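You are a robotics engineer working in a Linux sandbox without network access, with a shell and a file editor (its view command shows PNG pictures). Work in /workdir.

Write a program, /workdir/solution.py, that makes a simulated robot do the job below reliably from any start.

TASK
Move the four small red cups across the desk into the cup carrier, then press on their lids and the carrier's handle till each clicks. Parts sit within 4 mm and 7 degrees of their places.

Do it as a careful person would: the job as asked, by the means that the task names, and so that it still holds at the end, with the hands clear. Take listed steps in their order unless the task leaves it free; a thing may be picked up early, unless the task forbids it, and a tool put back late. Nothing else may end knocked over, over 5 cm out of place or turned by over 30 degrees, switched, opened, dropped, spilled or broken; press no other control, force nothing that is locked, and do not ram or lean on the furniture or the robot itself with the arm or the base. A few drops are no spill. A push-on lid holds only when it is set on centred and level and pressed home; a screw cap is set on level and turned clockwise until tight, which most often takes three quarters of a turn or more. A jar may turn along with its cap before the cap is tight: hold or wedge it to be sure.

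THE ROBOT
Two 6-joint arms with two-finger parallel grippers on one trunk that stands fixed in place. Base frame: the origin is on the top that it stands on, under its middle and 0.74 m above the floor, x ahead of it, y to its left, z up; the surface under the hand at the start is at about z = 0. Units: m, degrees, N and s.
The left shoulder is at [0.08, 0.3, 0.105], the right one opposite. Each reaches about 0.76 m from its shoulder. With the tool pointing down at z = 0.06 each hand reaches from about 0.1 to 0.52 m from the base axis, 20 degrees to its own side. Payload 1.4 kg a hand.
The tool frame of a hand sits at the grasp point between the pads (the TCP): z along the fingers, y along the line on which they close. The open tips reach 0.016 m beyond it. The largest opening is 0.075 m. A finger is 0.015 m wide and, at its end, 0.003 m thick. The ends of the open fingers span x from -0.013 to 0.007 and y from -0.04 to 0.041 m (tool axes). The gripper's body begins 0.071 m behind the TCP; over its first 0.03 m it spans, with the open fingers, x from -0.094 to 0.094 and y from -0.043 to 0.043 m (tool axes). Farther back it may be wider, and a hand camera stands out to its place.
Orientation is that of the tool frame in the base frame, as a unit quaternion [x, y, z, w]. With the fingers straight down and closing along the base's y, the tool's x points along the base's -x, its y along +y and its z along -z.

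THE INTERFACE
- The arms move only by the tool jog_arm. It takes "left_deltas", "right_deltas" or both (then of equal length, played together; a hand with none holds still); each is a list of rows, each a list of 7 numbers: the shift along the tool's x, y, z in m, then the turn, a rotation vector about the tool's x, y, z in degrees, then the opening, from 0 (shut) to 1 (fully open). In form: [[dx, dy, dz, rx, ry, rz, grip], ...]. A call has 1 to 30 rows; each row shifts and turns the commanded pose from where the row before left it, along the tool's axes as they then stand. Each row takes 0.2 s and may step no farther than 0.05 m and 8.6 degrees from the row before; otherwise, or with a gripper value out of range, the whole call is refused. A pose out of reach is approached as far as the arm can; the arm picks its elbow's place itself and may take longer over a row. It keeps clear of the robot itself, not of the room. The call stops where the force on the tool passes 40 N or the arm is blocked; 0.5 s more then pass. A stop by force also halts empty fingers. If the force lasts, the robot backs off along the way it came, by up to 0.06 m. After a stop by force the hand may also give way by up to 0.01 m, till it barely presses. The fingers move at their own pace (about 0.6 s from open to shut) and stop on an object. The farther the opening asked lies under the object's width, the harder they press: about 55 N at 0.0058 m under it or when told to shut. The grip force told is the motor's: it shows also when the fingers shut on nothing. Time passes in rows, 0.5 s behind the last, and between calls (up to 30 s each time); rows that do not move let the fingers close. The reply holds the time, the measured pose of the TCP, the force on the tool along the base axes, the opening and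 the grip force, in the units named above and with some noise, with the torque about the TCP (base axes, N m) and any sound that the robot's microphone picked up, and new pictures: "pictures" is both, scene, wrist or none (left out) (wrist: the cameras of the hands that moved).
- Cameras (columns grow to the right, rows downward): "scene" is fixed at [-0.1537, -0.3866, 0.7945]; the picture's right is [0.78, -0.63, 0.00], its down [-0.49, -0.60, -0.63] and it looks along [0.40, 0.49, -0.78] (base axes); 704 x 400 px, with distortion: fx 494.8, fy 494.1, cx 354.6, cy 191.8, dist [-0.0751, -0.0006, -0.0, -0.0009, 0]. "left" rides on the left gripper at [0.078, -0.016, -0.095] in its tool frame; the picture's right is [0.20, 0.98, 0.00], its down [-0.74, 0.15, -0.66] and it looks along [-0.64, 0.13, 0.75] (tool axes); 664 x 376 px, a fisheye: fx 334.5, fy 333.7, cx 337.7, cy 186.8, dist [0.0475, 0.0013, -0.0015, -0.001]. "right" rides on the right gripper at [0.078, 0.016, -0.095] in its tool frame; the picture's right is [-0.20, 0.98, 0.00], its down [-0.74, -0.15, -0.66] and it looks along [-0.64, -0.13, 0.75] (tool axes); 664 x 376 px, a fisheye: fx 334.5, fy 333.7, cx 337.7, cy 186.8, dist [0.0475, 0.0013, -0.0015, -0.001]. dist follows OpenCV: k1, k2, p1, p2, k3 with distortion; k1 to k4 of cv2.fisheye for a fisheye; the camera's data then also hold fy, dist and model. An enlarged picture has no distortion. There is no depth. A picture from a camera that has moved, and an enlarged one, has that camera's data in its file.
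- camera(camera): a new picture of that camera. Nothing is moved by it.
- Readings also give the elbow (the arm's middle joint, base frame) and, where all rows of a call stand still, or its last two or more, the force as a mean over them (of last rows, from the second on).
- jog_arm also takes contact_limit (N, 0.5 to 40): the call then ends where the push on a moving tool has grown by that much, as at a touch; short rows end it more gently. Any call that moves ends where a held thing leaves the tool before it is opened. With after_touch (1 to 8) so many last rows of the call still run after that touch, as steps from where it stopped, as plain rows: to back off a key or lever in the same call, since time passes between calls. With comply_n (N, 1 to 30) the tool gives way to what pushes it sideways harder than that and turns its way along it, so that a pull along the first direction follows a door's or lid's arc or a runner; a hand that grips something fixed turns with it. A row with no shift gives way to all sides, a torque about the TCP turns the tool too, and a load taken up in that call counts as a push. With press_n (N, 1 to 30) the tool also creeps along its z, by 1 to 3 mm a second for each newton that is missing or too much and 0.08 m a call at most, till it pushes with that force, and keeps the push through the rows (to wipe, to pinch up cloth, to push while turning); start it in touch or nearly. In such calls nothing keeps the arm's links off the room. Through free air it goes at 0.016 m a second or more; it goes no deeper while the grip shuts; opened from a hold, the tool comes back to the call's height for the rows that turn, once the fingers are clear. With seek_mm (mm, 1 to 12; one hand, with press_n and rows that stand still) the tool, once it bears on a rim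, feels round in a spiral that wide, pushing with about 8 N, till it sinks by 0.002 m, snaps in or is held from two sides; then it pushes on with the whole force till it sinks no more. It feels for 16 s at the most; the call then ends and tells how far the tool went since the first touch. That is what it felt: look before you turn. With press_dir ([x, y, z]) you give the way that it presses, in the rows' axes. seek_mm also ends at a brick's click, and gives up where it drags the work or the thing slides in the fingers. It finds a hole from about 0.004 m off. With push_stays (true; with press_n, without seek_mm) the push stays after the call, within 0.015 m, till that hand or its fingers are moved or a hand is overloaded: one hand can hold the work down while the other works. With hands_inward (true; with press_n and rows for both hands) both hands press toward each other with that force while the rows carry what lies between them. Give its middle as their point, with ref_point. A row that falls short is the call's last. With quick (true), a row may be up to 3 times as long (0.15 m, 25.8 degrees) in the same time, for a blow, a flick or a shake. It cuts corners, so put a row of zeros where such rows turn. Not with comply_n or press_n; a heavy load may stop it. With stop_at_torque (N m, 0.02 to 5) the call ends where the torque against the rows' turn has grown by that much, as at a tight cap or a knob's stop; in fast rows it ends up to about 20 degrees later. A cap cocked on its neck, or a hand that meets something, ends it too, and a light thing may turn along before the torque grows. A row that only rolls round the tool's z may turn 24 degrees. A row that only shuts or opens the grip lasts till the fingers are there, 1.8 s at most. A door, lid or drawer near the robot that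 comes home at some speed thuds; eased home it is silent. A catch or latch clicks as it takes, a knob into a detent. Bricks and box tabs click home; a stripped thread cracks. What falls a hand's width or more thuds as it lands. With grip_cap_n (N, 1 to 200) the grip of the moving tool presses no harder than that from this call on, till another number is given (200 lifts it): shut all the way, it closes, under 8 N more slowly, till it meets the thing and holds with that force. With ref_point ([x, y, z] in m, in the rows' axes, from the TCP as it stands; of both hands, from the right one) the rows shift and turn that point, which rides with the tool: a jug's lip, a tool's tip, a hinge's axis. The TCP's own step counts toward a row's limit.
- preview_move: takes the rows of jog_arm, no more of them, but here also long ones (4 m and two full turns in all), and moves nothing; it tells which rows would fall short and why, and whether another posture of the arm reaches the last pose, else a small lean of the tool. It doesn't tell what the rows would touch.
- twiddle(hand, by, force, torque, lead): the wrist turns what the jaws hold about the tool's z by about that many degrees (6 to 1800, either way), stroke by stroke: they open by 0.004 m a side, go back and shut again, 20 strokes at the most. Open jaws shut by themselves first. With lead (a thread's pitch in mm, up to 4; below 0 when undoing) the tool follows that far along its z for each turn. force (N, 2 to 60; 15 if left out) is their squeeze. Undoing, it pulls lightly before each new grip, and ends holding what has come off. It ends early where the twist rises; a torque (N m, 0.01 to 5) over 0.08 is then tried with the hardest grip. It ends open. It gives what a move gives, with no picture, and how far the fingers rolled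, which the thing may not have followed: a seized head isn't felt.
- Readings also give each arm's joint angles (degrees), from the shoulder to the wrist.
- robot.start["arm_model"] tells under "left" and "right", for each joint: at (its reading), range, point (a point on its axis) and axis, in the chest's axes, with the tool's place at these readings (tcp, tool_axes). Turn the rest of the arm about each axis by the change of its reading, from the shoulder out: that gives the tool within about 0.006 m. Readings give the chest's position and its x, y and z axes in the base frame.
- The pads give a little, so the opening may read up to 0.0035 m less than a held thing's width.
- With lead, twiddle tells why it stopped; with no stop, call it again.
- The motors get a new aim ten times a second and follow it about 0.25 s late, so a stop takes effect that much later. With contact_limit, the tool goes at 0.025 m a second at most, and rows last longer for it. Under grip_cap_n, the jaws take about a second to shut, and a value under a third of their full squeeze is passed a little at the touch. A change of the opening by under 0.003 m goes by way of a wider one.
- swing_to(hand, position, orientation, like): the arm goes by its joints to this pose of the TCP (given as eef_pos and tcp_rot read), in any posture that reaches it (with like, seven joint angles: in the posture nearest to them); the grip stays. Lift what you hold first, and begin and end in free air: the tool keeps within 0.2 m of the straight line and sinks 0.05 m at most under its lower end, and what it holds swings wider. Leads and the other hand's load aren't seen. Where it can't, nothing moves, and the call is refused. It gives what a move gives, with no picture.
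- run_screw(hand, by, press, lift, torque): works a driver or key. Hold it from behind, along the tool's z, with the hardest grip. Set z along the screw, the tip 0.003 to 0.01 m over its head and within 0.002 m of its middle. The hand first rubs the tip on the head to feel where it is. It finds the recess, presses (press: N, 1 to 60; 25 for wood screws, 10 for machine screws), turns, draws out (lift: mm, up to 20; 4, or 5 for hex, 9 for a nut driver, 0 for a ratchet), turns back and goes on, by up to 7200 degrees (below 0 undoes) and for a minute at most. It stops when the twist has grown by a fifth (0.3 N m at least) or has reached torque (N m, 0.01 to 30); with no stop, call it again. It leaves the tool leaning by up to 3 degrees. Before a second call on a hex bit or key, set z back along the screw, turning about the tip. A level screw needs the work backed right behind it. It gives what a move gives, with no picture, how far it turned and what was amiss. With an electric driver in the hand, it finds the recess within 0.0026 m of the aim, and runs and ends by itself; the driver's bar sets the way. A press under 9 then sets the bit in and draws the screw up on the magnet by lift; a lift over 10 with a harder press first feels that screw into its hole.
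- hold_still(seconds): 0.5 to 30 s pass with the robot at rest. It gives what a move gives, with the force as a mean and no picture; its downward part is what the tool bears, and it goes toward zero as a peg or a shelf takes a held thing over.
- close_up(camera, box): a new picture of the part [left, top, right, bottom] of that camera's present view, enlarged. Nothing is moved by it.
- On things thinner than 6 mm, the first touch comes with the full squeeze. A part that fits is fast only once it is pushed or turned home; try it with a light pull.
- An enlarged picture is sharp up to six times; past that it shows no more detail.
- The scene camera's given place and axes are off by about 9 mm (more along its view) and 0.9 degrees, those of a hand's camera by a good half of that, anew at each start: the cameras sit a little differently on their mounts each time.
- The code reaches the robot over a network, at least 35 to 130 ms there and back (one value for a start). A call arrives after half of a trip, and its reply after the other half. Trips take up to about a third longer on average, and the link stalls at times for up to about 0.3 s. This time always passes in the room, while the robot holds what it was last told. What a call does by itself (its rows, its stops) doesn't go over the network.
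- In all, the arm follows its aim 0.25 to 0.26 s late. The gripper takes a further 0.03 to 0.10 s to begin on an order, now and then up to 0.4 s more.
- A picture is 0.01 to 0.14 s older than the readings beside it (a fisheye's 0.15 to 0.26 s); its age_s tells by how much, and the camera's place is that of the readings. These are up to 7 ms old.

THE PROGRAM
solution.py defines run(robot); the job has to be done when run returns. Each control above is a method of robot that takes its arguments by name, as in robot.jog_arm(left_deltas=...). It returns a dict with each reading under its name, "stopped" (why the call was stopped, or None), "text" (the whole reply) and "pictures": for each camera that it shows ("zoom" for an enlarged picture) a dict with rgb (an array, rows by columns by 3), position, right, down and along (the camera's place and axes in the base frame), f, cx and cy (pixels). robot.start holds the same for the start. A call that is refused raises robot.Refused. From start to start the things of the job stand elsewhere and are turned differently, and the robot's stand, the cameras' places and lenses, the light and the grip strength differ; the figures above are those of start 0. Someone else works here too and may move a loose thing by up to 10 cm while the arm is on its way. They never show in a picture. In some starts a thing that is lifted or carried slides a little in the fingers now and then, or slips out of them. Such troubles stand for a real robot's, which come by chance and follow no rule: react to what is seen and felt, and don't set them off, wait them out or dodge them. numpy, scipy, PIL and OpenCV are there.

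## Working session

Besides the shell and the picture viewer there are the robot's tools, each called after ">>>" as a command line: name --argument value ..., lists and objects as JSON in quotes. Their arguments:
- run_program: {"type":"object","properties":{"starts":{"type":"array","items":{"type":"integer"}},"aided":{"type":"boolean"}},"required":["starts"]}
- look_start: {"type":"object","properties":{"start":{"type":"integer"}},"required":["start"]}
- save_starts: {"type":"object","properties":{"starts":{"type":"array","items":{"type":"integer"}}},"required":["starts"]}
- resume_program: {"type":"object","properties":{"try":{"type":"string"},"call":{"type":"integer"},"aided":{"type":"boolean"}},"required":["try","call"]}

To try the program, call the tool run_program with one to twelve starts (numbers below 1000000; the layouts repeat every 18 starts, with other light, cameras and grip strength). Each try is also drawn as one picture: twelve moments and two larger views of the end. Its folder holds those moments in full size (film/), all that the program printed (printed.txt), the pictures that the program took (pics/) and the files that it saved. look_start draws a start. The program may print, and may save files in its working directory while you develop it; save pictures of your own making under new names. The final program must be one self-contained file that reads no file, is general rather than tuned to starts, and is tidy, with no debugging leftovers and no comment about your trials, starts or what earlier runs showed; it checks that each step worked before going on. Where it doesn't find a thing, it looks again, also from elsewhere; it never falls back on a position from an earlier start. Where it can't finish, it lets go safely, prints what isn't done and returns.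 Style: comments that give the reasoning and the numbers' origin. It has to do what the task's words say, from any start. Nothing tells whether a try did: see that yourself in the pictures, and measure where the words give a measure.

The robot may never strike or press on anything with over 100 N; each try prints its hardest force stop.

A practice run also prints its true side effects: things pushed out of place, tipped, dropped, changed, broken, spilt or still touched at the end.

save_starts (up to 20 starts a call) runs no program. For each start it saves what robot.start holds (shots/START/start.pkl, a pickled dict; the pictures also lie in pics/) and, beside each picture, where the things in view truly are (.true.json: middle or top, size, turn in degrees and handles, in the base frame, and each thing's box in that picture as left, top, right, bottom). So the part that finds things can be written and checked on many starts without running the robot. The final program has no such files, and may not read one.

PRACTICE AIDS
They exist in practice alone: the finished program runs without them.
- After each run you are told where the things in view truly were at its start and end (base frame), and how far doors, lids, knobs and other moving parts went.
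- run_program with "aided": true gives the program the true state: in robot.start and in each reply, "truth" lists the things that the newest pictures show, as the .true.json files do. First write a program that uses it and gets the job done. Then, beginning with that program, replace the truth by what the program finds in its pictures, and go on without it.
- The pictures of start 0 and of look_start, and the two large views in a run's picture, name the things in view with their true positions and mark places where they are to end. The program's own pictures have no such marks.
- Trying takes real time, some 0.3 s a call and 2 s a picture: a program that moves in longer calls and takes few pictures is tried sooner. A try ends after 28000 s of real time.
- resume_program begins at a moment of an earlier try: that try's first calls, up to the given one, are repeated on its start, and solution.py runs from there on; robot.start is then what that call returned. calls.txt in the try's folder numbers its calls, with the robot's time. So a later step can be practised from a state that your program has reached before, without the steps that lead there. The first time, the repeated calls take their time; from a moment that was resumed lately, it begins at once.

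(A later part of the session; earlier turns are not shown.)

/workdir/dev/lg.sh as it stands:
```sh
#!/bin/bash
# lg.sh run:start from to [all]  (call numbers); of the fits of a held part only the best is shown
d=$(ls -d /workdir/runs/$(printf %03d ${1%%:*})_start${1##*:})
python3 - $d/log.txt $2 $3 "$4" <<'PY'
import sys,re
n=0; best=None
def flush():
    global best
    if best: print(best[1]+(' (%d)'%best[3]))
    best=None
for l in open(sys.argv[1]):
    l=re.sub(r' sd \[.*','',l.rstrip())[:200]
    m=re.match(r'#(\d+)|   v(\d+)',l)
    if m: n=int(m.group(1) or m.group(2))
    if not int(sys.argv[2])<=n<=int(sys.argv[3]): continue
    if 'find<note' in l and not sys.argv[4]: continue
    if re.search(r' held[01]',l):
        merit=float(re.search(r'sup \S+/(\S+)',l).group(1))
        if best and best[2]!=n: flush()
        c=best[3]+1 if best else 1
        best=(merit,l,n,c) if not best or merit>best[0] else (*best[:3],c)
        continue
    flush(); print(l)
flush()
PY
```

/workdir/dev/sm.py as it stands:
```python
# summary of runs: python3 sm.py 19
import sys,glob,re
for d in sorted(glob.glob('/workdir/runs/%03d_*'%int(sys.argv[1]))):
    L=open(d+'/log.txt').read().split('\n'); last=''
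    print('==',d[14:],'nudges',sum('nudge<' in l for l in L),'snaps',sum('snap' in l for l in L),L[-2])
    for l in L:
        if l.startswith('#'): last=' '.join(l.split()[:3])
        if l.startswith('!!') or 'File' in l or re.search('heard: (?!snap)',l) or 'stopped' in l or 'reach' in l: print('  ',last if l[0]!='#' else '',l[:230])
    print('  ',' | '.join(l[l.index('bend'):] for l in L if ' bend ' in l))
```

>>> run_program --starts '[70,88,77,78,79,80,81,82,83,84,85,86]'

```text
start 70: the program ran to its end; ended at 627 s after 296 calls; force stops 0; side effects: none; picture: runs/026_start70/film.png
truly, at the start (base frame, m): small red cup middle [0.399, 0.481, 0.048], turned -165.0 degrees; small red cup middle [0.388, 0.392, 0.048], turned -120.0 degrees; small red cup middle [0.318, 0.481, 0.048], turned -102.0 degrees; small red cup middle [0.173, 0.478, 0.048], turned 173.0 degrees; small black lid middle [0.325, 0.064, 0.018], turned 103.0 degrees; small black lid middle [0.429, 0.037, 0.018], turned 179.0 degrees; small black lid middle [0.228, 0.018, 0.018], turned -100.0 degrees; small black lid middle [0.022, 0.125, 0.008], turned 124.0 degrees; carrier handle middle [0.411, 0.245, 0.072], turned -90.0 degrees; encoder knob middle [0.38, -0.18, 0.028], turned -90.0 degrees; controller main board middle [0.3, -0.355, 0.027], turned -90.0 degrees; controller kit board middle [0.31, -0.355, 0.01], turned -90.0 degrees; cup leaflet middle [0.582, 0.26, 0.133], turned -90.0 degrees; driver module middle [0.31, -0.187, 0.024], turned -90.0 degrees; cup practice board middle [0.31, 0.26, 0.015], turned -90.0 degrees; cup carrier middle [0.275, 0.245, 0.029], turned -90.0 degrees
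truly, at the end (base frame, m): small red cup middle [0.232, 0.288, 0.051], turned 174.0 degrees; small red cup middle [0.232, 0.202, 0.051], turned -179.0 degrees; small red cup middle [0.319, 0.288, 0.051], turned -144.0 degrees; small red cup middle [0.319, 0.202, 0.051], turned 93.0 degrees; small black lid middle [0.232, 0.288, 0.092], turned 158.0 degrees; small black lid middle [0.319, 0.202, 0.092], turned -151.0 degrees; small black lid middle [0.319, 0.288, 0.092], turned -45.0 degrees; small black lid middle [0.232, 0.202, 0.092], turned 104.0 degrees; carrier handle middle [0.275, 0.245, 0.088], turned -90.0 degrees; controller main board middle [0.3, -0.355, 0.027], turned -90.0 degrees; controller kit board middle [0.31, -0.355, 0.01], turned -90.0 degrees; cup carrier middle [0.275, 0.245, 0.029], turned -90.0 degrees; cup practice board middle [0.31, 0.26, 0.015], turned -90.0 degrees; plug-in relay middle [0.24, -0.175, 0.033], turned -90.0 degrees; driver module middle [0.31, -0.187, 0.024], turned -90.0 degrees; encoder knob middle [0.38, -0.18, 0.028], turned -90.0 degrees
Trying again: the left hand cannot reach [0.056 0.165 0.221].
Done: the four cups are in the carrier, and their lids and the handle have clicked home.

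start 88: the program ran to its end; ended at 467 s after 271 calls; force stops 0; side effects: none; picture: runs/026_start88/film.png
truly, at the start (base frame, m): small red cup middle [0.399, 0.481, 0.048], turned -165.0 degrees; small red cup middle [0.388, 0.392, 0.048], turned -120.0 degrees; small red cup middle [0.318, 0.481, 0.048], turned -102.0 degrees; small red cup middle [0.173, 0.478, 0.048], turned 173.0 degrees; small black lid middle [0.325, 0.064, 0.018], turned 103.0 degrees; small black lid middle [0.429, 0.037, 0.018], turned 179.0 degrees; small black lid middle [0.228, 0.018, 0.018], turned -100.0 degrees; small black lid middle [0.022, 0.125, 0.008], turned 124.0 degrees; carrier handle middle [0.411, 0.245, 0.072], turned -90.0 degrees; encoder knob middle [0.38, -0.18, 0.028], turned -90.0 degrees; controller main board middle [0.3, -0.355, 0.027], turned -90.0 degrees; controller kit board middle [0.31, -0.355, 0.01], turned -90.0 degrees; cup leaflet middle [0.582, 0.26, 0.133], turned -90.0 degrees; driver module middle [0.31, -0.187, 0.024], turned -90.0 degrees; cup practice board middle [0.31, 0.26, 0.015], turned -90.0 degrees; cup carrier middle [0.275, 0.245, 0.029], turned -90.0 degrees
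truly, at the end (base frame, m): small red cup middle [0.233, 0.202, 0.051], turned 136.0 degrees; small red cup middle [0.232, 0.287, 0.051], turned -125.0 degrees; small red cup middle [0.319, 0.288, 0.051], turned -140.0 degrees; small red cup middle [0.319, 0.202, 0.051], turned 94.0 degrees; small black lid middle [0.232, 0.287, 0.092], turned 157.0 degrees; small black lid middle [0.319, 0.202, 0.092], turned -151.0 degrees; small black lid middle [0.319, 0.288, 0.092], turned -52.0 degrees; small black lid middle [0.233, 0.202, 0.092], turned 105.0 degrees; carrier handle middle [0.275, 0.245, 0.088], turned -90.0 degrees; controller main board middle [0.3, -0.355, 0.027], turned -90.0 degrees; controller kit board middle [0.31, -0.355, 0.01], turned -90.0 degrees; cup carrier middle [0.275, 0.245, 0.029], turned -90.0 degrees; cup practice board middle [0.31, 0.26, 0.015], turned -90.0 degrees; plug-in relay middle [0.24, -0.175, 0.033], turned -90.0 degrees; driver module middle [0.31, -0.187, 0.024], turned -90.0 degrees; encoder knob middle [0.38, -0.18, 0.028], turned -90.0 degrees
Trying again: a lid is not where it was.
Done: the four cups are in the carrier, and their lids and the handle have clicked home.

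start 77: the program ran to its end; ended at 694 s after 346 calls; force stops 0; side effects: none; picture: runs/026_start77/film.png
truly, at the start (base frame, m): small red cup middle [0.363, 0.319, 0.048], turned -55.0 degrees; small red cup middle [0.388, 0.192, 0.048], turned -120.0 degrees; small red cup middle [0.172, 0.223, 0.048], turned -24.0 degrees; small red cup middle [0.267, 0.316, 0.048], turned 177.0 degrees; small black lid middle [0.321, -0.127, 0.018], turned -89.0 degrees; small black lid middle [0.422, -0.202, 0.018], turned -104.0 degrees; small black lid middle [0.225, -0.103, 0.018], turned -90.0 degrees; small black lid middle [0.197, -0.192, 0.018], turned -74.0 degrees; carrier handle middle [0.415, 0.045, 0.071], turned -90.0 degrees; display module middle [0.38, -0.305, 0.022], turned -90.0 degrees; encoder knob middle [0.38, -0.38, 0.028], turned -90.0 degrees; driver module middle [0.31, -0.281, 0.024], turned -90.0 degrees; driver module middle [0.31, -0.334, 0.024], turned -90.0 degrees; driver module middle [0.31, -0.387, 0.024], turned -90.0 degrees; plug-in relay middle [0.24, -0.3, 0.033], turned -90.0 degrees; plug-in relay middle [0.24, -0.375, 0.033], turned -90.0 degrees
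truly, at the end (base frame, m): small red cup middle [0.319, 0.088, 0.051], turned -97.0 degrees; small red cup middle [0.233, 0.088, 0.051], turned -155.0 degrees; small red cup middle [0.233, 0.002, 0.051], turned -81.0 degrees; small red cup middle [0.319, 0.002, 0.051], turned 128.0 degrees; small black lid middle [0.319, 0.002, 0.092], turned -74.0 degrees; small black lid middle [0.233, 0.002, 0.092], turned -118.0 degrees; small black lid middle [0.319, 0.088, 0.092], turned -61.0 degrees; small black lid middle [0.233, 0.088, 0.092], turned -12.0 degrees; carrier handle middle [0.276, 0.045, 0.088], turned -90.0 degrees; plug-in relay middle [0.24, -0.375, 0.033], turned -90.0 degrees; driver module middle [0.31, -0.387, 0.024], turned -90.0 degrees; plug-in relay middle [0.24, -0.3, 0.033], turned -90.0 degrees; driver module middle [0.31, -0.334, 0.024], turned -90.0 degrees; encoder knob middle [0.38, -0.38, 0.028], turned -90.0 degrees; driver module middle [0.31, -0.281, 0.024], turned -90.0 degrees; display module middle [0.38, -0.305, 0.022], turned -90.0 degrees
Trying again: a lid is not where it was.
Done: the four cups are in the carrier, and their lids and the handle have clicked home.

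start 78: the program ran to its end; ended at 460 s after 300 calls; force stops 0; side effects: none; picture: runs/026_start78/film.png
truly, at the start (base frame, m): small red cup middle [0.479, 0.36, 0.048], turned -72.0 degrees; small red cup middle [0.375, 0.362, 0.048], turned 180.0 degrees; small red cup middle [0.296, 0.391, 0.048], turned 23.0 degrees; small red cup middle [0.251, 0.299, 0.048], turned 49.0 degrees; small black lid middle [0.39, -0.05, 0.018], turned -90.0 degrees; small black lid middle [0.385, -0.144, 0.018], turned -90.0 degrees; small black lid middle [0.153, -0.138, 0.008], turned 106.0 degrees; small black lid middle [0.293, -0.152, 0.018], turned 85.0 degrees; carrier handle middle [0.465, 0.095, 0.071], turned -90.0 degrees; driver module middle [0.36, -0.284, 0.024], turned -90.0 degrees; encoder knob middle [0.43, -0.33, 0.028], turned -90.0 degrees; display module middle [0.43, -0.255, 0.022], turned -90.0 degrees; driver module middle [0.36, -0.337, 0.024], turned -90.0 degrees; driver module middle [0.36, -0.231, 0.024], turned -90.0 degrees; plug-in relay middle [0.29, -0.325, 0.033], turned -90.0 degrees; plug-in relay middle [0.29, -0.25, 0.033], turned -90.0 degrees
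truly, at the end (base frame, m): small red cup middle [0.282, 0.138, 0.051], turned -115.0 degrees; small red cup middle [0.282, 0.052, 0.051], turned 123.0 degrees; small red cup middle [0.368, 0.138, 0.051], turned -26.0 degrees; small red cup middle [0.369, 0.052, 0.051], turned 13.0 degrees; small black lid middle [0.282, 0.138, 0.092], turned -93.0 degrees; small black lid middle [0.282, 0.052, 0.092], turned -83.0 degrees; small black lid middle [0.368, 0.138, 0.092], turned 155.0 degrees; small black lid middle [0.369, 0.052, 0.092], turned 109.0 degrees; carrier handle middle [0.325, 0.095, 0.088], turned -90.0 degrees; plug-in relay middle [0.29, -0.325, 0.033], turned -90.0 degrees; driver module middle [0.36, -0.337, 0.024], turned -90.0 degrees; plug-in relay middle [0.29, -0.25, 0.033], turned -90.0 degrees; controller main board middle [0.35, -0.505, 0.027], turned -90.0 degrees; driver module middle [0.36, -0.284, 0.024], turned -90.0 degrees; controller kit board middle [0.36, -0.505, 0.01], turned -90.0 degrees; encoder knob middle [0.43, -0.33, 0.028], turned -90.0 degrees
Trying again: a cup is not where it was.
Trying again: the cup did not go home.
Done: the four cups are in the carrier, and their lids and the handle have clicked home.

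start 79: the program ran to its end; ended at 506 s after 300 calls; force stops 0; side effects: none; picture: runs/026_start79/film.png
truly, at the start (base frame, m): small red cup middle [0.363, 0.336, 0.048], turned -158.0 degrees; small red cup middle [0.488, 0.198, 0.048], turned -92.0 degrees; small red cup middle [0.262, 0.333, 0.048], turned 15.0 degrees; small red cup middle [0.473, 0.299, 0.048], turned -71.0 degrees; small black lid middle [0.445, -0.149, 0.018], turned -121.0 degrees; small black lid middle [0.141, -0.085, 0.008], turned -72.0 degrees; small black lid middle [0.275, -0.053, 0.018], turned -90.0 degrees; small black lid middle [0.268, -0.146, 0.018], turned -90.0 degrees; carrier handle middle [0.465, 0.095, 0.071], turned -90.0 degrees; encoder knob middle [0.43, -0.33, 0.028], turned -90.0 degrees; driver module middle [0.36, -0.284, 0.024], turned -90.0 degrees; display module middle [0.43, -0.255, 0.022], turned -90.0 degrees; driver module middle [0.36, -0.337, 0.024], turned -90.0 degrees; driver module middle [0.36, -0.231, 0.024], turned -90.0 degrees; plug-in relay middle [0.29, -0.325, 0.033], turned -90.0 degrees; plug-in relay middle [0.29, -0.25, 0.033], turned -90.0 degrees
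truly, at the end (base frame, m): small red cup middle [0.369, 0.138, 0.051], turned 167.0 degrees; small red cup middle [0.283, 0.138, 0.051], turned -115.0 degrees; small red cup middle [0.369, 0.052, 0.051], turned -19.0 degrees; small red cup middle [0.283, 0.052, 0.051], turned -120.0 degrees; small black lid middle [0.283, 0.052, 0.092], turned -129.0 degrees; small black lid middle [0.369, 0.138, 0.092], turned -21.0 degrees; small black lid middle [0.283, 0.138, 0.092], turned -68.0 degrees; small black lid middle [0.369, 0.052, 0.092], turned -64.0 degrees; carrier handle middle [0.326, 0.095, 0.088], turned -90.0 degrees; plug-in relay middle [0.29, -0.325, 0.033], turned -90.0 degrees; driver module middle [0.36, -0.337, 0.024], turned -90.0 degrees; plug-in relay middle [0.29, -0.25, 0.033], turned -90.0 degrees; driver module middle [0.36, -0.284, 0.024], turned -90.0 degrees; controller main board middle [0.35, -0.505, 0.027], turned -90.0 degrees; controller kit board middle [0.36, -0.505, 0.01], turned -90.0 degrees; encoder knob middle [0.43, -0.33, 0.028], turned -90.0 degrees
Trying again: a cup is not where it was.
Done: the four cups are in the carrier, and their lids and the handle have clicked home.

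start 80: the program ran to its end; ended at 414 s after 254 calls; force stops 0; side effects: none; picture: runs/026_start80/film.png
truly, at the start (base frame, m): small red cup middle [0.423, 0.297, 0.048], turned 116.0 degrees; small red cup middle [0.369, 0.211, 0.048], turned 76.0 degrees; small red cup middle [0.248, 0.323, 0.048], turned -149.0 degrees; small red cup middle [0.161, 0.207, 0.048], turned -68.0 degrees; small black lid middle [0.34, -0.1, 0.018], turned -90.0 degrees; small black lid middle [0.261, -0.21, 0.018], turned -176.0 degrees; small black lid middle [0.172, -0.156, 0.018], turned -109.0 degrees; small black lid middle [0.439, -0.038, 0.018], turned -91.0 degrees; carrier handle middle [0.415, 0.045, 0.071], turned -90.0 degrees; display module middle [0.38, -0.305, 0.022], turned -90.0 degrees; encoder knob middle [0.38, -0.38, 0.028], turned -90.0 degrees; driver module middle [0.31, -0.281, 0.024], turned -90.0 degrees; driver module middle [0.31, -0.334, 0.024], turned -90.0 degrees; driver module middle [0.31, -0.387, 0.024], turned -90.0 degrees; plug-in relay middle [0.24, -0.3, 0.033], turned -90.0 degrees; plug-in relay middle [0.24, -0.375, 0.033], turned -90.0 degrees
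truly, at the end (base frame, m): small red cup middle [0.232, 0.088, 0.051], turned 64.0 degrees; small red cup middle [0.318, 0.087, 0.051], turned 56.0 degrees; small red cup middle [0.318, 0.002, 0.051], turned 155.0 degrees; small red cup middle [0.233, 0.002, 0.051], turned -118.0 degrees; small black lid middle [0.232, 0.088, 0.092], turned -115.0 degrees; small black lid middle [0.318, 0.002, 0.092], turned -156.0 degrees; small black lid middle [0.318, 0.087, 0.092], turned -72.0 degrees; small black lid middle [0.233, 0.002, 0.092], turned -93.0 degrees; carrier handle middle [0.275, 0.045, 0.088], turned -90.0 degrees; plug-in relay middle [0.24, -0.375, 0.033], turned -90.0 degrees; driver module middle [0.31, -0.387, 0.024], turned -90.0 degrees; plug-in relay middle [0.24, -0.3, 0.033], turned -90.0 degrees; driver module middle [0.31, -0.334, 0.024], turned -90.0 degrees; encoder knob middle [0.38, -0.38, 0.028], turned -90.0 degrees; driver module middle [0.31, -0.281, 0.024], turned -90.0 degrees; display module middle [0.38, -0.305, 0.022], turned -90.0 degrees
Done: the four cups are in the carrier, and their lids and the handle have clicked home.

start 81: the program ran to its end; ended at 478 s after 292 calls; force stops 0; side effects: none; picture: runs/026_start81/film.png
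truly, at the start (base frame, m): small red cup middle [0.497, 0.367, 0.048], turned -100.0 degrees; small red cup middle [0.438, 0.242, 0.048], turned -120.0 degrees; small red cup middle [0.328, 0.374, 0.048], turned -54.0 degrees; small red cup middle [0.241, 0.269, 0.048], turned 89.0 degrees; small black lid middle [0.39, -0.05, 0.018], turned -90.0 degrees; small black lid middle [0.435, -0.139, 0.018], turned -17.0 degrees; small black lid middle [0.275, -0.053, 0.018], turned -90.0 degrees; small black lid middle [0.121, -0.119, 0.008], turned -150.0 degrees; carrier handle middle [0.465, 0.095, 0.071], turned -90.0 degrees; driver module middle [0.36, -0.284, 0.024], turned -90.0 degrees; encoder knob middle [0.43, -0.33, 0.028], turned -90.0 degrees; display module middle [0.43, -0.255, 0.022], turned -90.0 degrees; driver module middle [0.36, -0.337, 0.024], turned -90.0 degrees; driver module middle [0.36, -0.231, 0.024], turned -90.0 degrees; plug-in relay middle [0.29, -0.325, 0.033], turned -90.0 degrees; plug-in relay middle [0.29, -0.25, 0.033], turned -90.0 degrees
truly, at the end (base frame, m): small red cup middle [0.283, 0.138, 0.051], turned -144.0 degrees; small red cup middle [0.283, 0.052, 0.051], turned -158.0 degrees; small red cup middle [0.369, 0.137, 0.051], turned -97.0 degrees; small red cup middle [0.369, 0.052, 0.051], turned 62.0 degrees; small black lid middle [0.283, 0.138, 0.092], turned -93.0 degrees; small black lid middle [0.283, 0.052, 0.092], turned -12.0 degrees; small black lid middle [0.369, 0.137, 0.092], turned -58.0 degrees; small black lid middle [0.369, 0.052, 0.092], turned -107.0 degrees; carrier handle middle [0.325, 0.095, 0.088], turned -90.0 degrees; plug-in relay middle [0.29, -0.325, 0.033], turned -90.0 degrees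; driver module middle [0.36, -0.337, 0.024], turned -90.0 degrees; plug-in relay middle [0.29, -0.25, 0.033], turned -90.0 degrees; driver module middle [0.36, -0.284, 0.024], turned -90.0 degrees; controller main board middle [0.35, -0.505, 0.027], turned -90.0 degrees; controller kit board middle [0.36, -0.505, 0.01], turned -90.0 degrees; encoder knob middle [0.43, -0.33, 0.028], turned -90.0 degrees
Done: the four cups are in the carrier, and their lids and the handle have clicked home.

start 82: the program ran to its end; ended at 476 s after 269 calls; force stops 0; side effects: none; picture: runs/026_start82/film.png
truly, at the start (base frame, m): small red cup middle [0.363, 0.294, 0.048], turned -102.0 degrees; small red cup middle [0.388, 0.192, 0.048], turned -120.0 degrees; small red cup middle [0.278, 0.241, 0.048], turned 58.0 degrees; small red cup middle [0.188, 0.304, 0.048], turned -12.0 degrees; small black lid middle [0.34, -0.1, 0.018], turned -90.0 degrees; small black lid middle [0.418, -0.202, 0.018], turned 97.0 degrees; small black lid middle [0.225, -0.103, 0.018], turned -90.0 degrees; small black lid middle [0.218, -0.196, 0.018], turned -90.0 degrees; carrier handle middle [0.415, 0.045, 0.071], turned -90.0 degrees; display module middle [0.38, -0.305, 0.022], turned -90.0 degrees; encoder knob middle [0.38, -0.38, 0.028], turned -90.0 degrees; driver module middle [0.31, -0.281, 0.024], turned -90.0 degrees; driver module middle [0.31, -0.334, 0.024], turned -90.0 degrees; driver module middle [0.31, -0.387, 0.024], turned -90.0 degrees; plug-in relay middle [0.24, -0.3, 0.033], turned -90.0 degrees; plug-in relay middle [0.24, -0.375, 0.033], turned -90.0 degrees
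truly, at the end (base frame, m): small red cup middle [0.318, 0.088, 0.051], turned -142.0 degrees; small red cup middle [0.232, 0.087, 0.051], turned -151.0 degrees; small red cup middle [0.318, 0.002, 0.051], turned 22.0 degrees; small red cup middle [0.232, 0.002, 0.051], turned -108.0 degrees; small black lid middle [0.232, 0.087, 0.092], turned -115.0 degrees; small black lid middle [0.232, 0.002, 0.092], turned 84.0 degrees; small black lid middle [0.318, 0.088, 0.092], turned -62.0 degrees; small black lid middle [0.318, 0.002, 0.092], turned -67.0 degrees; carrier handle middle [0.275, 0.045, 0.088], turned -90.0 degrees; plug-in relay middle [0.24, -0.375, 0.033], turned -90.0 degrees; driver module middle [0.31, -0.387, 0.024], turned -90.0 degrees; plug-in relay middle [0.24, -0.3, 0.033], turned -90.0 degrees; driver module middle [0.31, -0.334, 0.024], turned -90.0 degrees; encoder knob middle [0.38, -0.38, 0.028], turned -90.0 degrees; driver module middle [0.31, -0.281, 0.024], turned -90.0 degrees; display module middle [0.38, -0.305, 0.022], turned -90.0 degrees
Done: the four cups are in the carrier, and their lids and the handle have clicked home.

start 83: the program ran to its end; ended at 509 s after 297 calls; force stops 0; side effects: none; picture: runs/026_start83/film.png
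truly, at the start (base frame, m): small red cup middle [0.491, 0.328, 0.048], turned -64.0 degrees; small red cup middle [0.438, 0.192, 0.048], turned -120.0 degrees; small red cup middle [0.339, 0.238, 0.048], turned 99.0 degrees; small red cup middle [0.241, 0.271, 0.048], turned 177.0 degrees; small black lid middle [0.492, -0.196, 0.018], turned 5.0 degrees; small black lid middle [0.379, -0.184, 0.018], turned -5.0 degrees; small black lid middle [0.275, -0.103, 0.018], turned -90.0 degrees; small black lid middle [0.187, -0.192, 0.013], turned -130.0 degrees; carrier handle middle [0.465, 0.045, 0.071], turned -90.0 degrees; display module middle [0.43, -0.305, 0.022], turned -90.0 degrees; driver module middle [0.36, -0.281, 0.024], turned -90.0 degrees; driver module middle [0.36, -0.334, 0.024], turned -90.0 degrees; encoder knob middle [0.43, -0.38, 0.028], turned -90.0 degrees; plug-in relay middle [0.29, -0.3, 0.033], turned -90.0 degrees; driver module middle [0.36, -0.387, 0.024], turned -90.0 degrees; plug-in relay middle [0.29, -0.375, 0.033], turned -90.0 degrees
truly, at the end (base frame, m): small red cup middle [0.283, 0.088, 0.051], turned -113.0 degrees; small red cup middle [0.283, 0.002, 0.051], turned -159.0 degrees; small red cup middle [0.369, 0.088, 0.051], turned 77.0 degrees; small red cup middle [0.369, 0.002, 0.051], turned 170.0 degrees; small black lid middle [0.369, 0.002, 0.092], turned 81.0 degrees; small black lid middle [0.283, 0.002, 0.092], turned 14.0 degrees; small black lid middle [0.369, 0.088, 0.092], turned -62.0 degrees; small black lid middle [0.283, 0.088, 0.092], turned -142.0 degrees; carrier handle middle [0.325, 0.045, 0.088], turned -89.0 degrees; plug-in relay middle [0.29, -0.375, 0.033], turned -90.0 degrees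; plug-in relay middle [0.29, -0.3, 0.033], turned -90.0 degrees; driver module middle [0.36, -0.387, 0.024], turned -90.0 degrees; driver module middle [0.36, -0.334, 0.024], turned -90.0 degrees; driver module middle [0.36, -0.281, 0.024], turned -90.0 degrees; encoder knob middle [0.43, -0.38, 0.028], turned -90.0 degrees; display module middle [0.43, -0.305, 0.022], turned -90.0 degrees
Trying again: a cup is not where it was.
Trying again: the right hand cannot reach [ 0.185 -0.196  0.032].
Done: the four cups are in the carrier, and their lids and the handle have clicked home.

start 84: the program ran to its end; ended at 503 s after 273 calls; force stops 0; side effects: none; picture: runs/026_start84/film.png
truly, at the start (base frame, m): small red cup middle [0.484, 0.334, 0.048], turned -88.0 degrees; small red cup middle [0.45, 0.247, 0.048], turned 123.0 degrees; small red cup middle [0.283, 0.334, 0.048], turned 5.0 degrees; small red cup middle [0.354, 0.245, 0.048], turned -8.0 degrees; small black lid middle [0.39, -0.1, 0.018], turned -90.0 degrees; small black lid middle [0.45, -0.186, 0.018], turned 18.0 degrees; small black lid middle [0.3, -0.171, 0.018], turned -81.0 degrees; small black lid middle [0.191, -0.127, 0.014], turned -74.0 degrees; carrier handle middle [0.465, 0.045, 0.071], turned -90.0 degrees; display module middle [0.43, -0.305, 0.022], turned -90.0 degrees; driver module middle [0.36, -0.281, 0.024], turned -90.0 degrees; driver module middle [0.36, -0.334, 0.024], turned -90.0 degrees; encoder knob middle [0.43, -0.38, 0.028], turned -90.0 degrees; plug-in relay middle [0.29, -0.3, 0.033], turned -90.0 degrees; driver module middle [0.36, -0.387, 0.024], turned -90.0 degrees; plug-in relay middle [0.29, -0.375, 0.033],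 turned -90.0 degrees
truly, at the end (base frame, m): small red cup middle [0.282, 0.088, 0.051], turned -137.0 degrees; small red cup middle [0.282, 0.002, 0.051], turned 79.0 degrees; small red cup middle [0.368, 0.002, 0.051], turned -47.0 degrees; small red cup middle [0.369, 0.088, 0.051], turned -32.0 degrees; small black lid middle [0.368, 0.002, 0.092], turned -107.0 degrees; small black lid middle [0.282, 0.002, 0.092], turned 86.0 degrees; small black lid middle [0.282, 0.088, 0.092], turned -67.0 degrees; small black lid middle [0.369, 0.088, 0.092], turned -55.0 degrees; carrier handle middle [0.325, 0.045, 0.088], turned -91.0 degrees; plug-in relay middle [0.29, -0.375, 0.033], turned -90.0 degrees; plug-in relay middle [0.29, -0.3, 0.033], turned -90.0 degrees; driver module middle [0.36, -0.387, 0.024], turned -90.0 degrees; driver module middle [0.36, -0.334, 0.024], turned -90.0 degrees; driver module middle [0.36, -0.281, 0.024], turned -90.0 degrees; encoder knob middle [0.43, -0.38, 0.028], turned -90.0 degrees; display module middle [0.43, -0.305, 0.022], turned -90.0 degrees
Trying again: a lid is not where it was.
Done: the four cups are in the carrier, and their lids and the handle have clicked home.

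start 85: the program ran to its end; ended at 522 s after 297 calls; force stops 0; side effects: none; picture: runs/026_start85/film.png
truly, at the start (base frame, m): small red cup middle [0.38, 0.321, 0.048], turned 8.0 degrees; small red cup middle [0.388, 0.192, 0.048], turned -120.0 degrees; small red cup middle [0.287, 0.224, 0.048], turned 90.0 degrees; small red cup middle [0.195, 0.21, 0.048], turned 85.0 degrees; small black lid middle [0.34, -0.1, 0.018], turned -90.0 degrees; small black lid middle [0.312, -0.198, 0.018], turned -113.0 degrees; small black lid middle [0.225, -0.103, 0.018], turned -90.0 degrees; small black lid middle [0.218, -0.196, 0.018], turned -90.0 degrees; carrier handle middle [0.415, 0.045, 0.071], turned -90.0 degrees; display module middle [0.38, -0.305, 0.022], turned -90.0 degrees; encoder knob middle [0.38, -0.38, 0.028], turned -90.0 degrees; driver module middle [0.31, -0.281, 0.024], turned -90.0 degrees; driver module middle [0.31, -0.334, 0.024], turned -90.0 degrees; driver module middle [0.31, -0.387, 0.024], turned -90.0 degrees; plug-in relay middle [0.24, -0.3, 0.033], turned -90.0 degrees; plug-in relay middle [0.24, -0.375, 0.033], turned -90.0 degrees
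truly, at the end (base frame, m): small red cup middle [0.319, 0.088, 0.051], turned -37.0 degrees; small red cup middle [0.232, 0.087, 0.051], turned -150.0 degrees; small red cup middle [0.319, 0.002, 0.051], turned 58.0 degrees; small red cup middle [0.232, 0.002, 0.051], turned 27.0 degrees; small black lid middle [0.232, 0.002, 0.092], turned -95.0 degrees; small black lid middle [0.319, 0.002, 0.092], turned -98.0 degrees; small black lid middle [0.319, 0.088, 0.092], turned -61.0 degrees; small black lid middle [0.232, 0.087, 0.092], turned -67.0 degrees; carrier handle middle [0.275, 0.045, 0.088], turned -90.0 degrees; plug-in relay middle [0.24, -0.375, 0.033], turned -90.0 degrees; driver module middle [0.31, -0.387, 0.024], turned -90.0 degrees; plug-in relay middle [0.24, -0.3, 0.033], turned -90.0 degrees; driver module middle [0.31, -0.334, 0.024], turned -90.0 degrees; encoder knob middle [0.38, -0.38, 0.028], turned -90.0 degrees; driver module middle [0.31, -0.281, 0.024], turned -90.0 degrees; display module middle [0.38, -0.305, 0.022], turned -90.0 degrees
Trying again: a cup is not where it was.
Trying again: the cup did not go home.
Done: the four cups are in the carrier, and their lids and the handle have clicked home.

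start 86: the program ran to its end; ended at 484 s after 290 calls; force stops 0; side effects: none; picture: runs/026_start86/film.png
truly, at the start (base frame, m): small red cup middle [0.446, 0.32, 0.048], turned -31.0 degrees; small red cup middle [0.22, 0.311, 0.048], turned -136.0 degrees; small red cup middle [0.338, 0.332, 0.048], turned -28.0 degrees; small red cup middle [0.334, 0.246, 0.048], turned -95.0 degrees; small black lid middle [0.469, -0.072, 0.018], turned -91.0 degrees; small black lid middle [0.382, -0.076, 0.018], turned -90.0 degrees; small black lid middle [0.161, -0.136, 0.008], turned 100.0 degrees; small black lid middle [0.268, -0.146, 0.018], turned -90.0 degrees; carrier handle middle [0.465, 0.095, 0.071], turned -90.0 degrees; driver module middle [0.36, -0.284, 0.024], turned -90.0 degrees; encoder knob middle [0.43, -0.33, 0.028], turned -90.0 degrees; display module middle [0.43, -0.255, 0.022], turned -90.0 degrees; driver module middle [0.36, -0.337, 0.024], turned -90.0 degrees; driver module middle [0.36, -0.231, 0.024], turned -90.0 degrees; plug-in relay middle [0.29, -0.325, 0.033], turned -90.0 degrees; plug-in relay middle [0.29, -0.25, 0.033], turned -90.0 degrees
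truly, at the end (base frame, m): small red cup middle [0.282, 0.138, 0.051], turned -69.0 degrees; small red cup middle [0.368, 0.052, 0.051], turned 154.0 degrees; small red cup middle [0.282, 0.052, 0.051], turned -79.0 degrees; small red cup middle [0.368, 0.138, 0.051], turned -81.0 degrees; small black lid middle [0.282, 0.052, 0.092], turned -46.0 degrees; small black lid middle [0.368, 0.052, 0.092], turned -78.0 degrees; small black lid middle [0.368, 0.138, 0.092], turned 149.0 degrees; small black lid middle [0.282, 0.138, 0.092], turned -62.0 degrees; carrier handle middle [0.325, 0.095, 0.088], turned -91.0 degrees; plug-in relay middle [0.29, -0.325, 0.033], turned -90.0 degrees; driver module middle [0.36, -0.337, 0.024], turned -90.0 degrees; plug-in relay middle [0.29, -0.25, 0.033], turned -90.0 degrees; driver module middle [0.36, -0.284, 0.024], turned -90.0 degrees; controller main board middle [0.35, -0.505, 0.027], turned -90.0 degrees; controller kit board middle [0.36, -0.505, 0.01], turned -90.0 degrees; encoder knob middle [0.43, -0.33, 0.028], turned -90.0 degrees
Done: the four cups are in the carrier, and their lids and the handle have clicked home.
```

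```bash
cd /workdir/dev; cp ../solution.py good_026_debug.py; cp -r src src_v6; python3 sm.py 26; for s in 70 88 77 78 79 80 81 82 83 84 85 86; do echo "== $s"; grep -n '!!' ../runs/026_start$s/log.txt | head; done
```

```text
== 026_start70 nudges 11 snaps 5 cpu 306 calls 296
   #231 509.2 r !! the left hand cannot reach [0.056 0.165 0.221] reachable<move
   bend [-0.0,-0.3,-0.2,-1.5,2.4,-0.1] offset [-6.8,-7.0,2.3] mount [71.4,-18.9,-87.4] clicks 5 fric [1.1,1.0,0.9,1.0,0.9,1.0] | bend [0.2,0.5,-0.1,-0.9,-0.2,-0.7] offset [-3.2,-6.4,2.7] mount [80.5,18.8,-91.2] clicks 0 fric [1.0,1.0,1.0,1.0,1.0,1.0]
== 026_start77 nudges 25 snaps 5 cpu 191 calls 346
   #238 438.8 l !! a lid is not where it was fetch<work
   bend [-0.0,-0.4,-0.3,-3.3,0.2,-2.0] offset [-15.3,-2.0,1.5] mount [74.5,-10.5,-95.6] clicks 2 fric [1.2,1.0,1.2,0.7,1.2,1.0] | bend [-0.1,-0.1,-0.2,-1.4,-0.6,-1.9] offset [-5.1,-1.0,1.5] mount [75.4,14.2,-79.0] clicks 3 fric [1.0,1.1,1.0,1.0,1.0,1.0]
== 026_start78 nudges 37 snaps 5 cpu 104 calls 300
   #20 54.7 l !! a cup is not where it was fetch<work
   #83 156.2 l !! the cup did not go home put<work
   bend [0.0,0.2,0.0,2.7,-2.4,0.6] offset [11.5,7.5,1.9] mount [80.8,-17.2,-92.9] clicks 5 fric [1.1,1.0,0.8,1.0,0.9,0.9] | bend [0.0,0.0,0.0,0.0,0.0,0.0] offset [0.0,0.0,0.0] mount [77.3,15.8,-95.0] clicks 0 fric [1.0,1.0,1.0,1.0,1.0,1.0]
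== 026_start79 nudges 27 snaps 5 cpu 120 calls 300
   #22 58.8 l !! a cup is not where it was follow<take
   bend [0.0,-0.4,-0.1,-0.5,0.7,-0.1] offset [-2.6,-2.0,0.2] mount [67.9,-16.7,-83.4] clicks 4 fric [1.2,1.2,0.8,0.4,0.7,1.0] | bend [0.4,0.3,-0.4,2.1,2.6,-3.0] offset [7.4,2.6,1.9] mount [77.7,16.2,-94.7] clicks 1 fric [1.0,1.0,1.0,1.1,1.0,1.0]
== 026_start80 nudges 14 snaps 5 cpu 92 calls 254
   bend [-0.0,0.0,-0.2,-2.6,0.7,3.3] offset [-11.6,0.5,3.9] mount [74.3,-19.1,-89.6] clicks 5 fric [0.9,1.0,0.8,0.7,0.9,1.1] | bend [0.0,0.0,0.0,0.0,0.0,0.0] offset [0.0,0.0,0.0] mount [78.0,16.5,-95.0] clicks 0 fric [1.0,1.0,1.0,1.0,1.0,1.0]
== 026_start81 nudges 27 snaps 5 cpu 114 calls 292
   bend [0.0,-0.0,-0.1,0.7,0.1,1.2] offset [2.4,0.5,2.4] mount [79.8,-10.1,-87.8] clicks 4 fric [0.8,0.7,0.6,0.8,0.7,1.1] | bend [-0.2,0.4,-0.1,2.4,-0.2,2.6] offset [10.8,-3.8,-0.2] mount [78.2,16.5,-93.6] clicks 1 fric [1.0,1.0,1.0,1.0,1.0,1.0]
== 026_start82 nudges 10 snaps 5 cpu 109 calls 269
   bend [-0.0,0.0,-0.1,-0.2,-2.3,-1.8] offset [-1.0,5.1,1.8] mount [80.4,-16.0,-99.7] clicks 4 fric [0.8,1.2,1.2,1.0,1.0,1.0] | bend [-0.6,0.3,-0.1,1.4,-2.6,-1.2] offset [1.8,-3.7,2.2] mount [70.6,13.7,-87.8] clicks 1 fric [1.0,1.0,1.0,1.0,1.0,1.0]
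== 026_start83 nudges 18 snaps 5 cpu 119 calls 297
   #20 48.9 l !! a cup is not where it was fetch<work
   #204 355.0 r !! the right hand cannot reach [ 0.185 -0.196  0.032] reachable<settle
   bend [0.0,0.0,-0.1,-0.2,1.2,-1.9] offset [-1.4,-4.9,3.0] mount [79.8,-13.0,-96.7] clicks 3 fric [1.0,1.1,1.0,1.0,1.2,1.0] | bend [-0.9,0.5,-0.0,2.1,-1.8,4.3] offset [9.3,-6.3,3.7] mount [76.4,14.1,-88.4] clicks 2 fric [1.0,1.0,1.0,1.0,1.0,1.0]
== 026_start84 nudges 7 snaps 5 cpu 132 calls 273
   #185 357.5 l !! a lid is not where it was fetch<work
   bend [0.0,0.1,0.0,1.3,1.2,0.8] offset [5.4,-2.9,2.1] mount [80.4,-18.9,-88.1] clicks 3 fric [0.9,1.0,1.0,0.9,1.0,1.0] | bend [-0.2,0.4,0.1,4.5,-0.2,-2.3] offset [17.8,-4.2,1.3] mount [77.6,15.4,-99.8] clicks 2 fric [1.0,1.0,1.0,0.9,0.9,1.0]
== 026_start85 nudges 18 snaps 5 cpu 134 calls 297
   #49 109.8 l !! a cup is not where it was follow<take
   #132 244.6 l !! the cup did not go home put<work
   bend [-0.0,-0.1,-0.2,-1.4,-1.3,1.1] offset [-6.4,4.7,2.5] mount [80.6,-15.5,-99.9] clicks 4 fric [1.1,0.9,0.9,1.0,1.0,1.0] | bend [-0.2,-0.0,-0.3,-0.6,0.8,1.1] offset [-5.3,0.9,0.6] mount [84.1,11.9,-100.5] clicks 1 fric [1.0,1.0,1.0,1.0,1.0,1.0]
== 026_start86 nudges 28 snaps 5 cpu 110 calls 290
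   bend [0.0,-0.1,-0.0,2.2,2.7,-0.6] offset [9.2,-8.2,1.5] mount [70.7,-12.7,-85.9] clicks 4 fric [1.1,0.9,0.6,0.7,0.9,1.0] | bend [-0.4,0.6,0.0,1.9,-3.3,-2.8] offset [14.4,-8.7,3.1] mount [75.7,18.6,-94.6] clicks 1 fric [1.0,1.0,0.9,1.0,1.0,1.0]
== 026_start88 nudges 19 snaps 5 cpu 97 calls 271
   #128 226.4 l !! a lid is not where it was follow<take
   bend [0.0,-0.6,-0.3,-1.5,2.2,-0.1] offset [-7.2,-6.4,1.1] mount [78.9,-13.1,-93.3] clicks 5 fric [0.6,1.0,0.6,0.9,1.1,1.0] | bend [0.0,0.0,0.0,0.0,0.0,0.0] offset [0.0,0.0,0.0] mount [77.4,15.9,-94.9] clicks 0 fric [1.0,1.0,1.0,1.0,1.0,1.0]
== 70
538:!! the left hand cannot reach [0.056 0.165 0.221] reachable<move
== 88
408:!! a lid is not where it was follow<take
== 77
622:!! a lid is not where it was fetch<work
== 78
69:!! a cup is not where it was fetch<work
281:!! the cup did not go home put<work
== 79
69:!! a cup is not where it was follow<take
== 80
== 81
== 82
== 83
63:!! a cup is not where it was fetch<work
559:!! the right hand cannot reach [ 0.185 -0.196  0.032] reachable<settle
== 84
478:!! a lid is not where it was fetch<work
== 85
157:!! a cup is not where it was follow<take
433:!! the cup did not go home put<work
== 86
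```

```bash
cd /workdir/dev; ./lg.sh 26:70 196 245 | cut -c1-190
```

```text
   v196 glance<look_for carrier [270.1,228.8,20.3] d [-5.6,-14.1,8.8] tilt [0.3,0.3] yaw 90.0 sup 0.67/0.35 seen 1.00
#197 318.2 l move<go n12 [239.7,298.7,175.3] F [-4.1,-1.5,-4.3] gap 75.0 0N  err [-1.3,-1.9,-1.3] rot [-0.2,0.3,0.4]
   v199 glance<look_for carrier [272.3,231.6,17.9] d [-3.4,-11.3,6.4] tilt [0.1,0.1] yaw 89.8 sup 0.93/0.57 seen 1.00
#200 328.2 l move<go n20 [116.8,142.8,176.2] F [0.4,4.4,-3.8] gap 75.0 0N  err [-2.2,2.1,-0.6] rot [-0.2,0.7,-0.4]
   v202 glance<look_for carrier [270.9,229.1,19.1] d [-4.9,-13.8,7.6] tilt [0.0,-0.1] yaw 90.5 sup 0.56/0.32 seen 1.00
#203 340.3 l move<go n30 [213.3,399.9,177.9] F [-2.6,-3.5,-5.2] gap 75.0 0N
#204 341.1 l move<go n1 [213.4,400.0,178.0] F [-2.2,-2.4,-4.0] gap 75.0 0N  err [0.4,-1.6,1.5] rot [0.4,-0.1,-0.2]
   v206 glance<look_for carrier [272.6,231.8,17.6] d [-3.2,-11.0,6.1] tilt [0.1,0.1] yaw 89.9 sup 0.90/0.55 seen 1.00
#207 348.1 l move<go n5 [263.1,390.6,176.9] F [-3.8,-0.3,-4.2] gap 75.0 0N  err [-1.1,0.4,0.5] rot [-0.1,-0.5,0.4]
#208 349.9 r move<go n6 [237.8,-330.6,180.6] F [2.8,-3.2,2.6] gap 75.0 0N  err [0.5,-0.1,0.6] rot [0.2,0.1,0.7]
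#209 350.6 r wake<use n1 [237.8,-330.5,180.6] F [3.4,-1.3,3.2] gap 75.0 0N
#211 353.3 r move<go n10 [229.5,-237.2,180.2] F [-3.1,-3.7,-4.5] gap 75.0 0N  err [0.0,0.8,0.2] rot [0.1,-0.2,-0.5]
#212 354.1 r wake<use n1 [229.6,-236.4,180.3] F [-2.6,-4.3,-4.2] gap 75.0 0N
#214 356.8 r move<go n10 [175.4,-161.4,179.3] F [-2.8,-3.4,-4.3] gap 75.0 0N  err [-0.1,-0.0,-0.7] rot [-0.1,0.0,0.3]
#215 357.6 r wake<use n1 [175.4,-161.4,179.3] F [-0.6,-4.2,-3.8] gap 75.0 0N
   v216 calibrate<wake fingers [-2.5,-2.3,-3.8] d [-2.5,-2.3,-3.8] tilt [0.1,0.0] yaw -0.1 sup 0.98/0.80 seen 1.00
#218 390.4 r move<go n10 [228.9,-238.7,179.3] F [-5.3,-0.2,-4.2] gap 75.0 0N  err [-0.7,-0.2,-0.7] rot [0.1,-0.1,-0.1]
   v219 find<find_carrier carrier [264.5,223.3,5.7] d [4.5,15.3,-4.3] tilt [-2.0,2.4] yaw 98.1 sup 0.84/0.57 seen 0.21
#220 422.9 r move<go n9 [186.0,-172.4,180.7] F [-2.2,-4.1,-3.6] gap 75.0 0N  err [-1.1,-0.4,0.7] rot [0.0,0.4,0.3]
   v221 find<find_carrier carrier [275.9,219.7,7.3] d [-0.1,7.7,-2.7] tilt [-1.4,0.9] yaw 88.8 sup 0.83/0.48 seen 0.27
#222 454.9 r move<go n7 [136.6,-136.7,179.9] F [0.3,-4.4,-4.3] gap 75.0 0N  err [0.4,-0.2,-0.1] rot [-0.2,-0.1,-0.0]
   v223 find<find_carrier carrier [283.0,241.8,2.0] d [7.0,13.8,-8.0] tilt [-0.5,0.4] yaw 89.5 sup 0.85/0.48 seen 0.78
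#225 480.0 r move<go n17 [186.8,180.6,179.1] F [-3.2,-12.1,-7.1] gap 75.0 0N  err [-1.2,-1.4,-0.7] rot [0.0,0.2,0.3]
#227 486.8 r move<go n20 [308.7,131.8,179.9] F [-7.4,-10.8,-6.7] gap 75.0 0N  err [0.1,-0.3,-0.2] rot [0.1,-0.2,-0.3]
   v228 wake<use carrier [283.2,243.5,1.1] d [0.2,1.7,-0.9] tilt [-0.6,0.1] yaw 89.5 sup 0.85/0.48 seen 0.78
   v228 wake<use carrier [274.1,241.8,15.3] d [-1.6,-1.6,5.3] tilt [-0.2,-0.1] yaw 90.6 sup 0.80/0.44 seen 0.91
   v228 wake<use carrier [273.9,242.4,12.4] d [-1.6,-1.2,2.4] tilt [0.6,0.4] yaw 90.1 sup 0.77/0.49 seen 0.93
   v228 wake<use carrier [266.0,244.8,9.4] d [-9.5,1.2,-0.6] tilt [-0.0,-0.3] yaw 90.8 sup 0.13/0.09 seen 0.06
   v228 wake<use carrier [272.5,238.6,4.6] d [-3.1,-5.0,-5.4] tilt [-1.3,0.8] yaw 90.4 sup 0.84/0.61 seen 0.21
   v228 wake<use carrier [275.5,243.6,10.0] d [0.0,0.0,0.0] tilt [0.0,0.0] yaw 90.5 sup 0.00/0.00 seen 0.00
#229 501.8 r move<go n17 [177.0,-160.8,178.4] F [1.5,3.0,2.8] gap 75.0 0N  err [0.6,-0.7,0.3] rot [-0.2,-0.1,0.3]
#231 509.2 r move<go n22 [255.7,-387.8,176.3] F [-3.6,2.7,-4.2] gap 75.0 0N  err [-2.1,-1.8,-2.1] rot [-0.4,0.6,-0.2]
!! the left hand cannot reach [0.056 0.165 0.221] reachable<move
#232 512.2 l recover<persist n4 [268.2,391.0,179.1] F [0.2,0.2,0.2] gap 75.0 0N
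#234 517.4 l move<go n14 [228.2,257.7,206.0] F [2.8,1.3,4.6] gap 75.0 0N  err [-0.2,0.7,0.0] rot [-0.2,0.2,-0.4]
   v235 track<review carrier [276.1,242.0,9.9] d [0.6,-1.6,-0.1] tilt [-0.0,0.4] yaw 90.7 sup 0.77/0.45 seen 0.77
   v235 sits<review cup [320.5,199.4,17.0] d [0.7,-0.0,3.9] tilt [-1.6,-4.3] yaw 90.6 sup 0.54/0.34 seen 0.96
   v235 sits<review cup [232.7,198.3,14.7] d [-0.8,-0.1,1.0] tilt [-0.3,0.3] yaw 90.7 sup 0.85/0.76 seen 0.44
   v235 sits<review cup [318.4,285.8,17.6] d [-0.4,0.2,4.5] tilt [0.7,-3.9] yaw 90.7 sup 0.51/0.30 seen 1.00
   v235 sits<review cup [232.5,285.0,18.2] d [-0.0,0.5,4.6] tilt [0.7,-1.0] yaw 90.7 sup 0.76/0.44 seen 0.36
   v235 sits<review lid [322.0,199.0,81.8] d [1.8,-0.4,-1.3] tilt [0.2,0.8] yaw 90.7 sup 1.00/0.81 seen 0.92
   v235 sits<review lid [236.2,200.4,83.1] d [2.2,2.0,-0.6] tilt [0.5,0.1] yaw 90.7 sup 0.33/0.19 seen 0.73
   v235 sits<review lid [320.8,285.7,82.0] d [1.6,0.2,-1.1] tilt [-0.6,1.2] yaw 90.7 sup 0.99/0.80 seen 1.00
   v235 sits<review lid [233.6,284.8,82.9] d [0.6,0.2,-0.8] tilt [0.5,0.4] yaw 90.7 sup 0.96/0.67 seen 0.69
   v235 sits<review handle [275.4,242.0,28.2] d [-0.9,0.0,-0.7] tilt [0.4,-1.3] yaw 90.2 sup 0.01/0.01 seen 1.00
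#236 528.4 l move<go n30 [28.8,146.4,178.0] F [0.1,-0.5,2.5] gap 75.0 0N
#237 529.4 l move<go n2 [28.7,146.1,171.6] F [-1.9,0.4,3.1] gap 75.0 0N  err [2.4,0.3,-0.9] rot [0.1,-0.9,0.5]
#239 538.0 l move<go n30 [20.1,130.1,208.4] F [4.3,1.2,-5.0] gap 75.0 0N
#240 540.4 l move<go n9 [22.7,133.5,56.8] F [-1.3,0.7,3.2] gap 75.0 0N  err [0.9,-1.2,-0.5] rot [0.2,0.2,-0.2]
   v241 follow<take lid [26.0,115.1,2.5] d [2.0,-2.7,1.3] tilt [-1.1,0.7] yaw 0.0 sup 0.97/0.81 seen 1.00
#242 542.0 l move<settle n4 [22.1,133.0,37.9] F [0.7,-1.2,2.5] gap 75.0 0N  err [-1.4,0.4,-0.5] rot [0.5,0.4,0.1]
   v243 follow<take lid [25.4,115.9,2.2] d [-0.6,0.8,-0.3] tilt [-1.1,0.7] yaw 0.0 sup 0.99/0.82 seen 1.00
#244 543.5 l move<settle n4 [23.3,133.6,23.0] F [1.0,-0.7,3.0] gap 75.0 0N  err [0.3,0.1,-0.9] rot [-0.4,0.1,-0.0]
   v245 follow<take lid [25.1,114.8,2.9] d [-0.4,-1.1,0.6] tilt [-1.1,0.8] yaw 0.0 sup 0.98/0.75 seen 1.00
```

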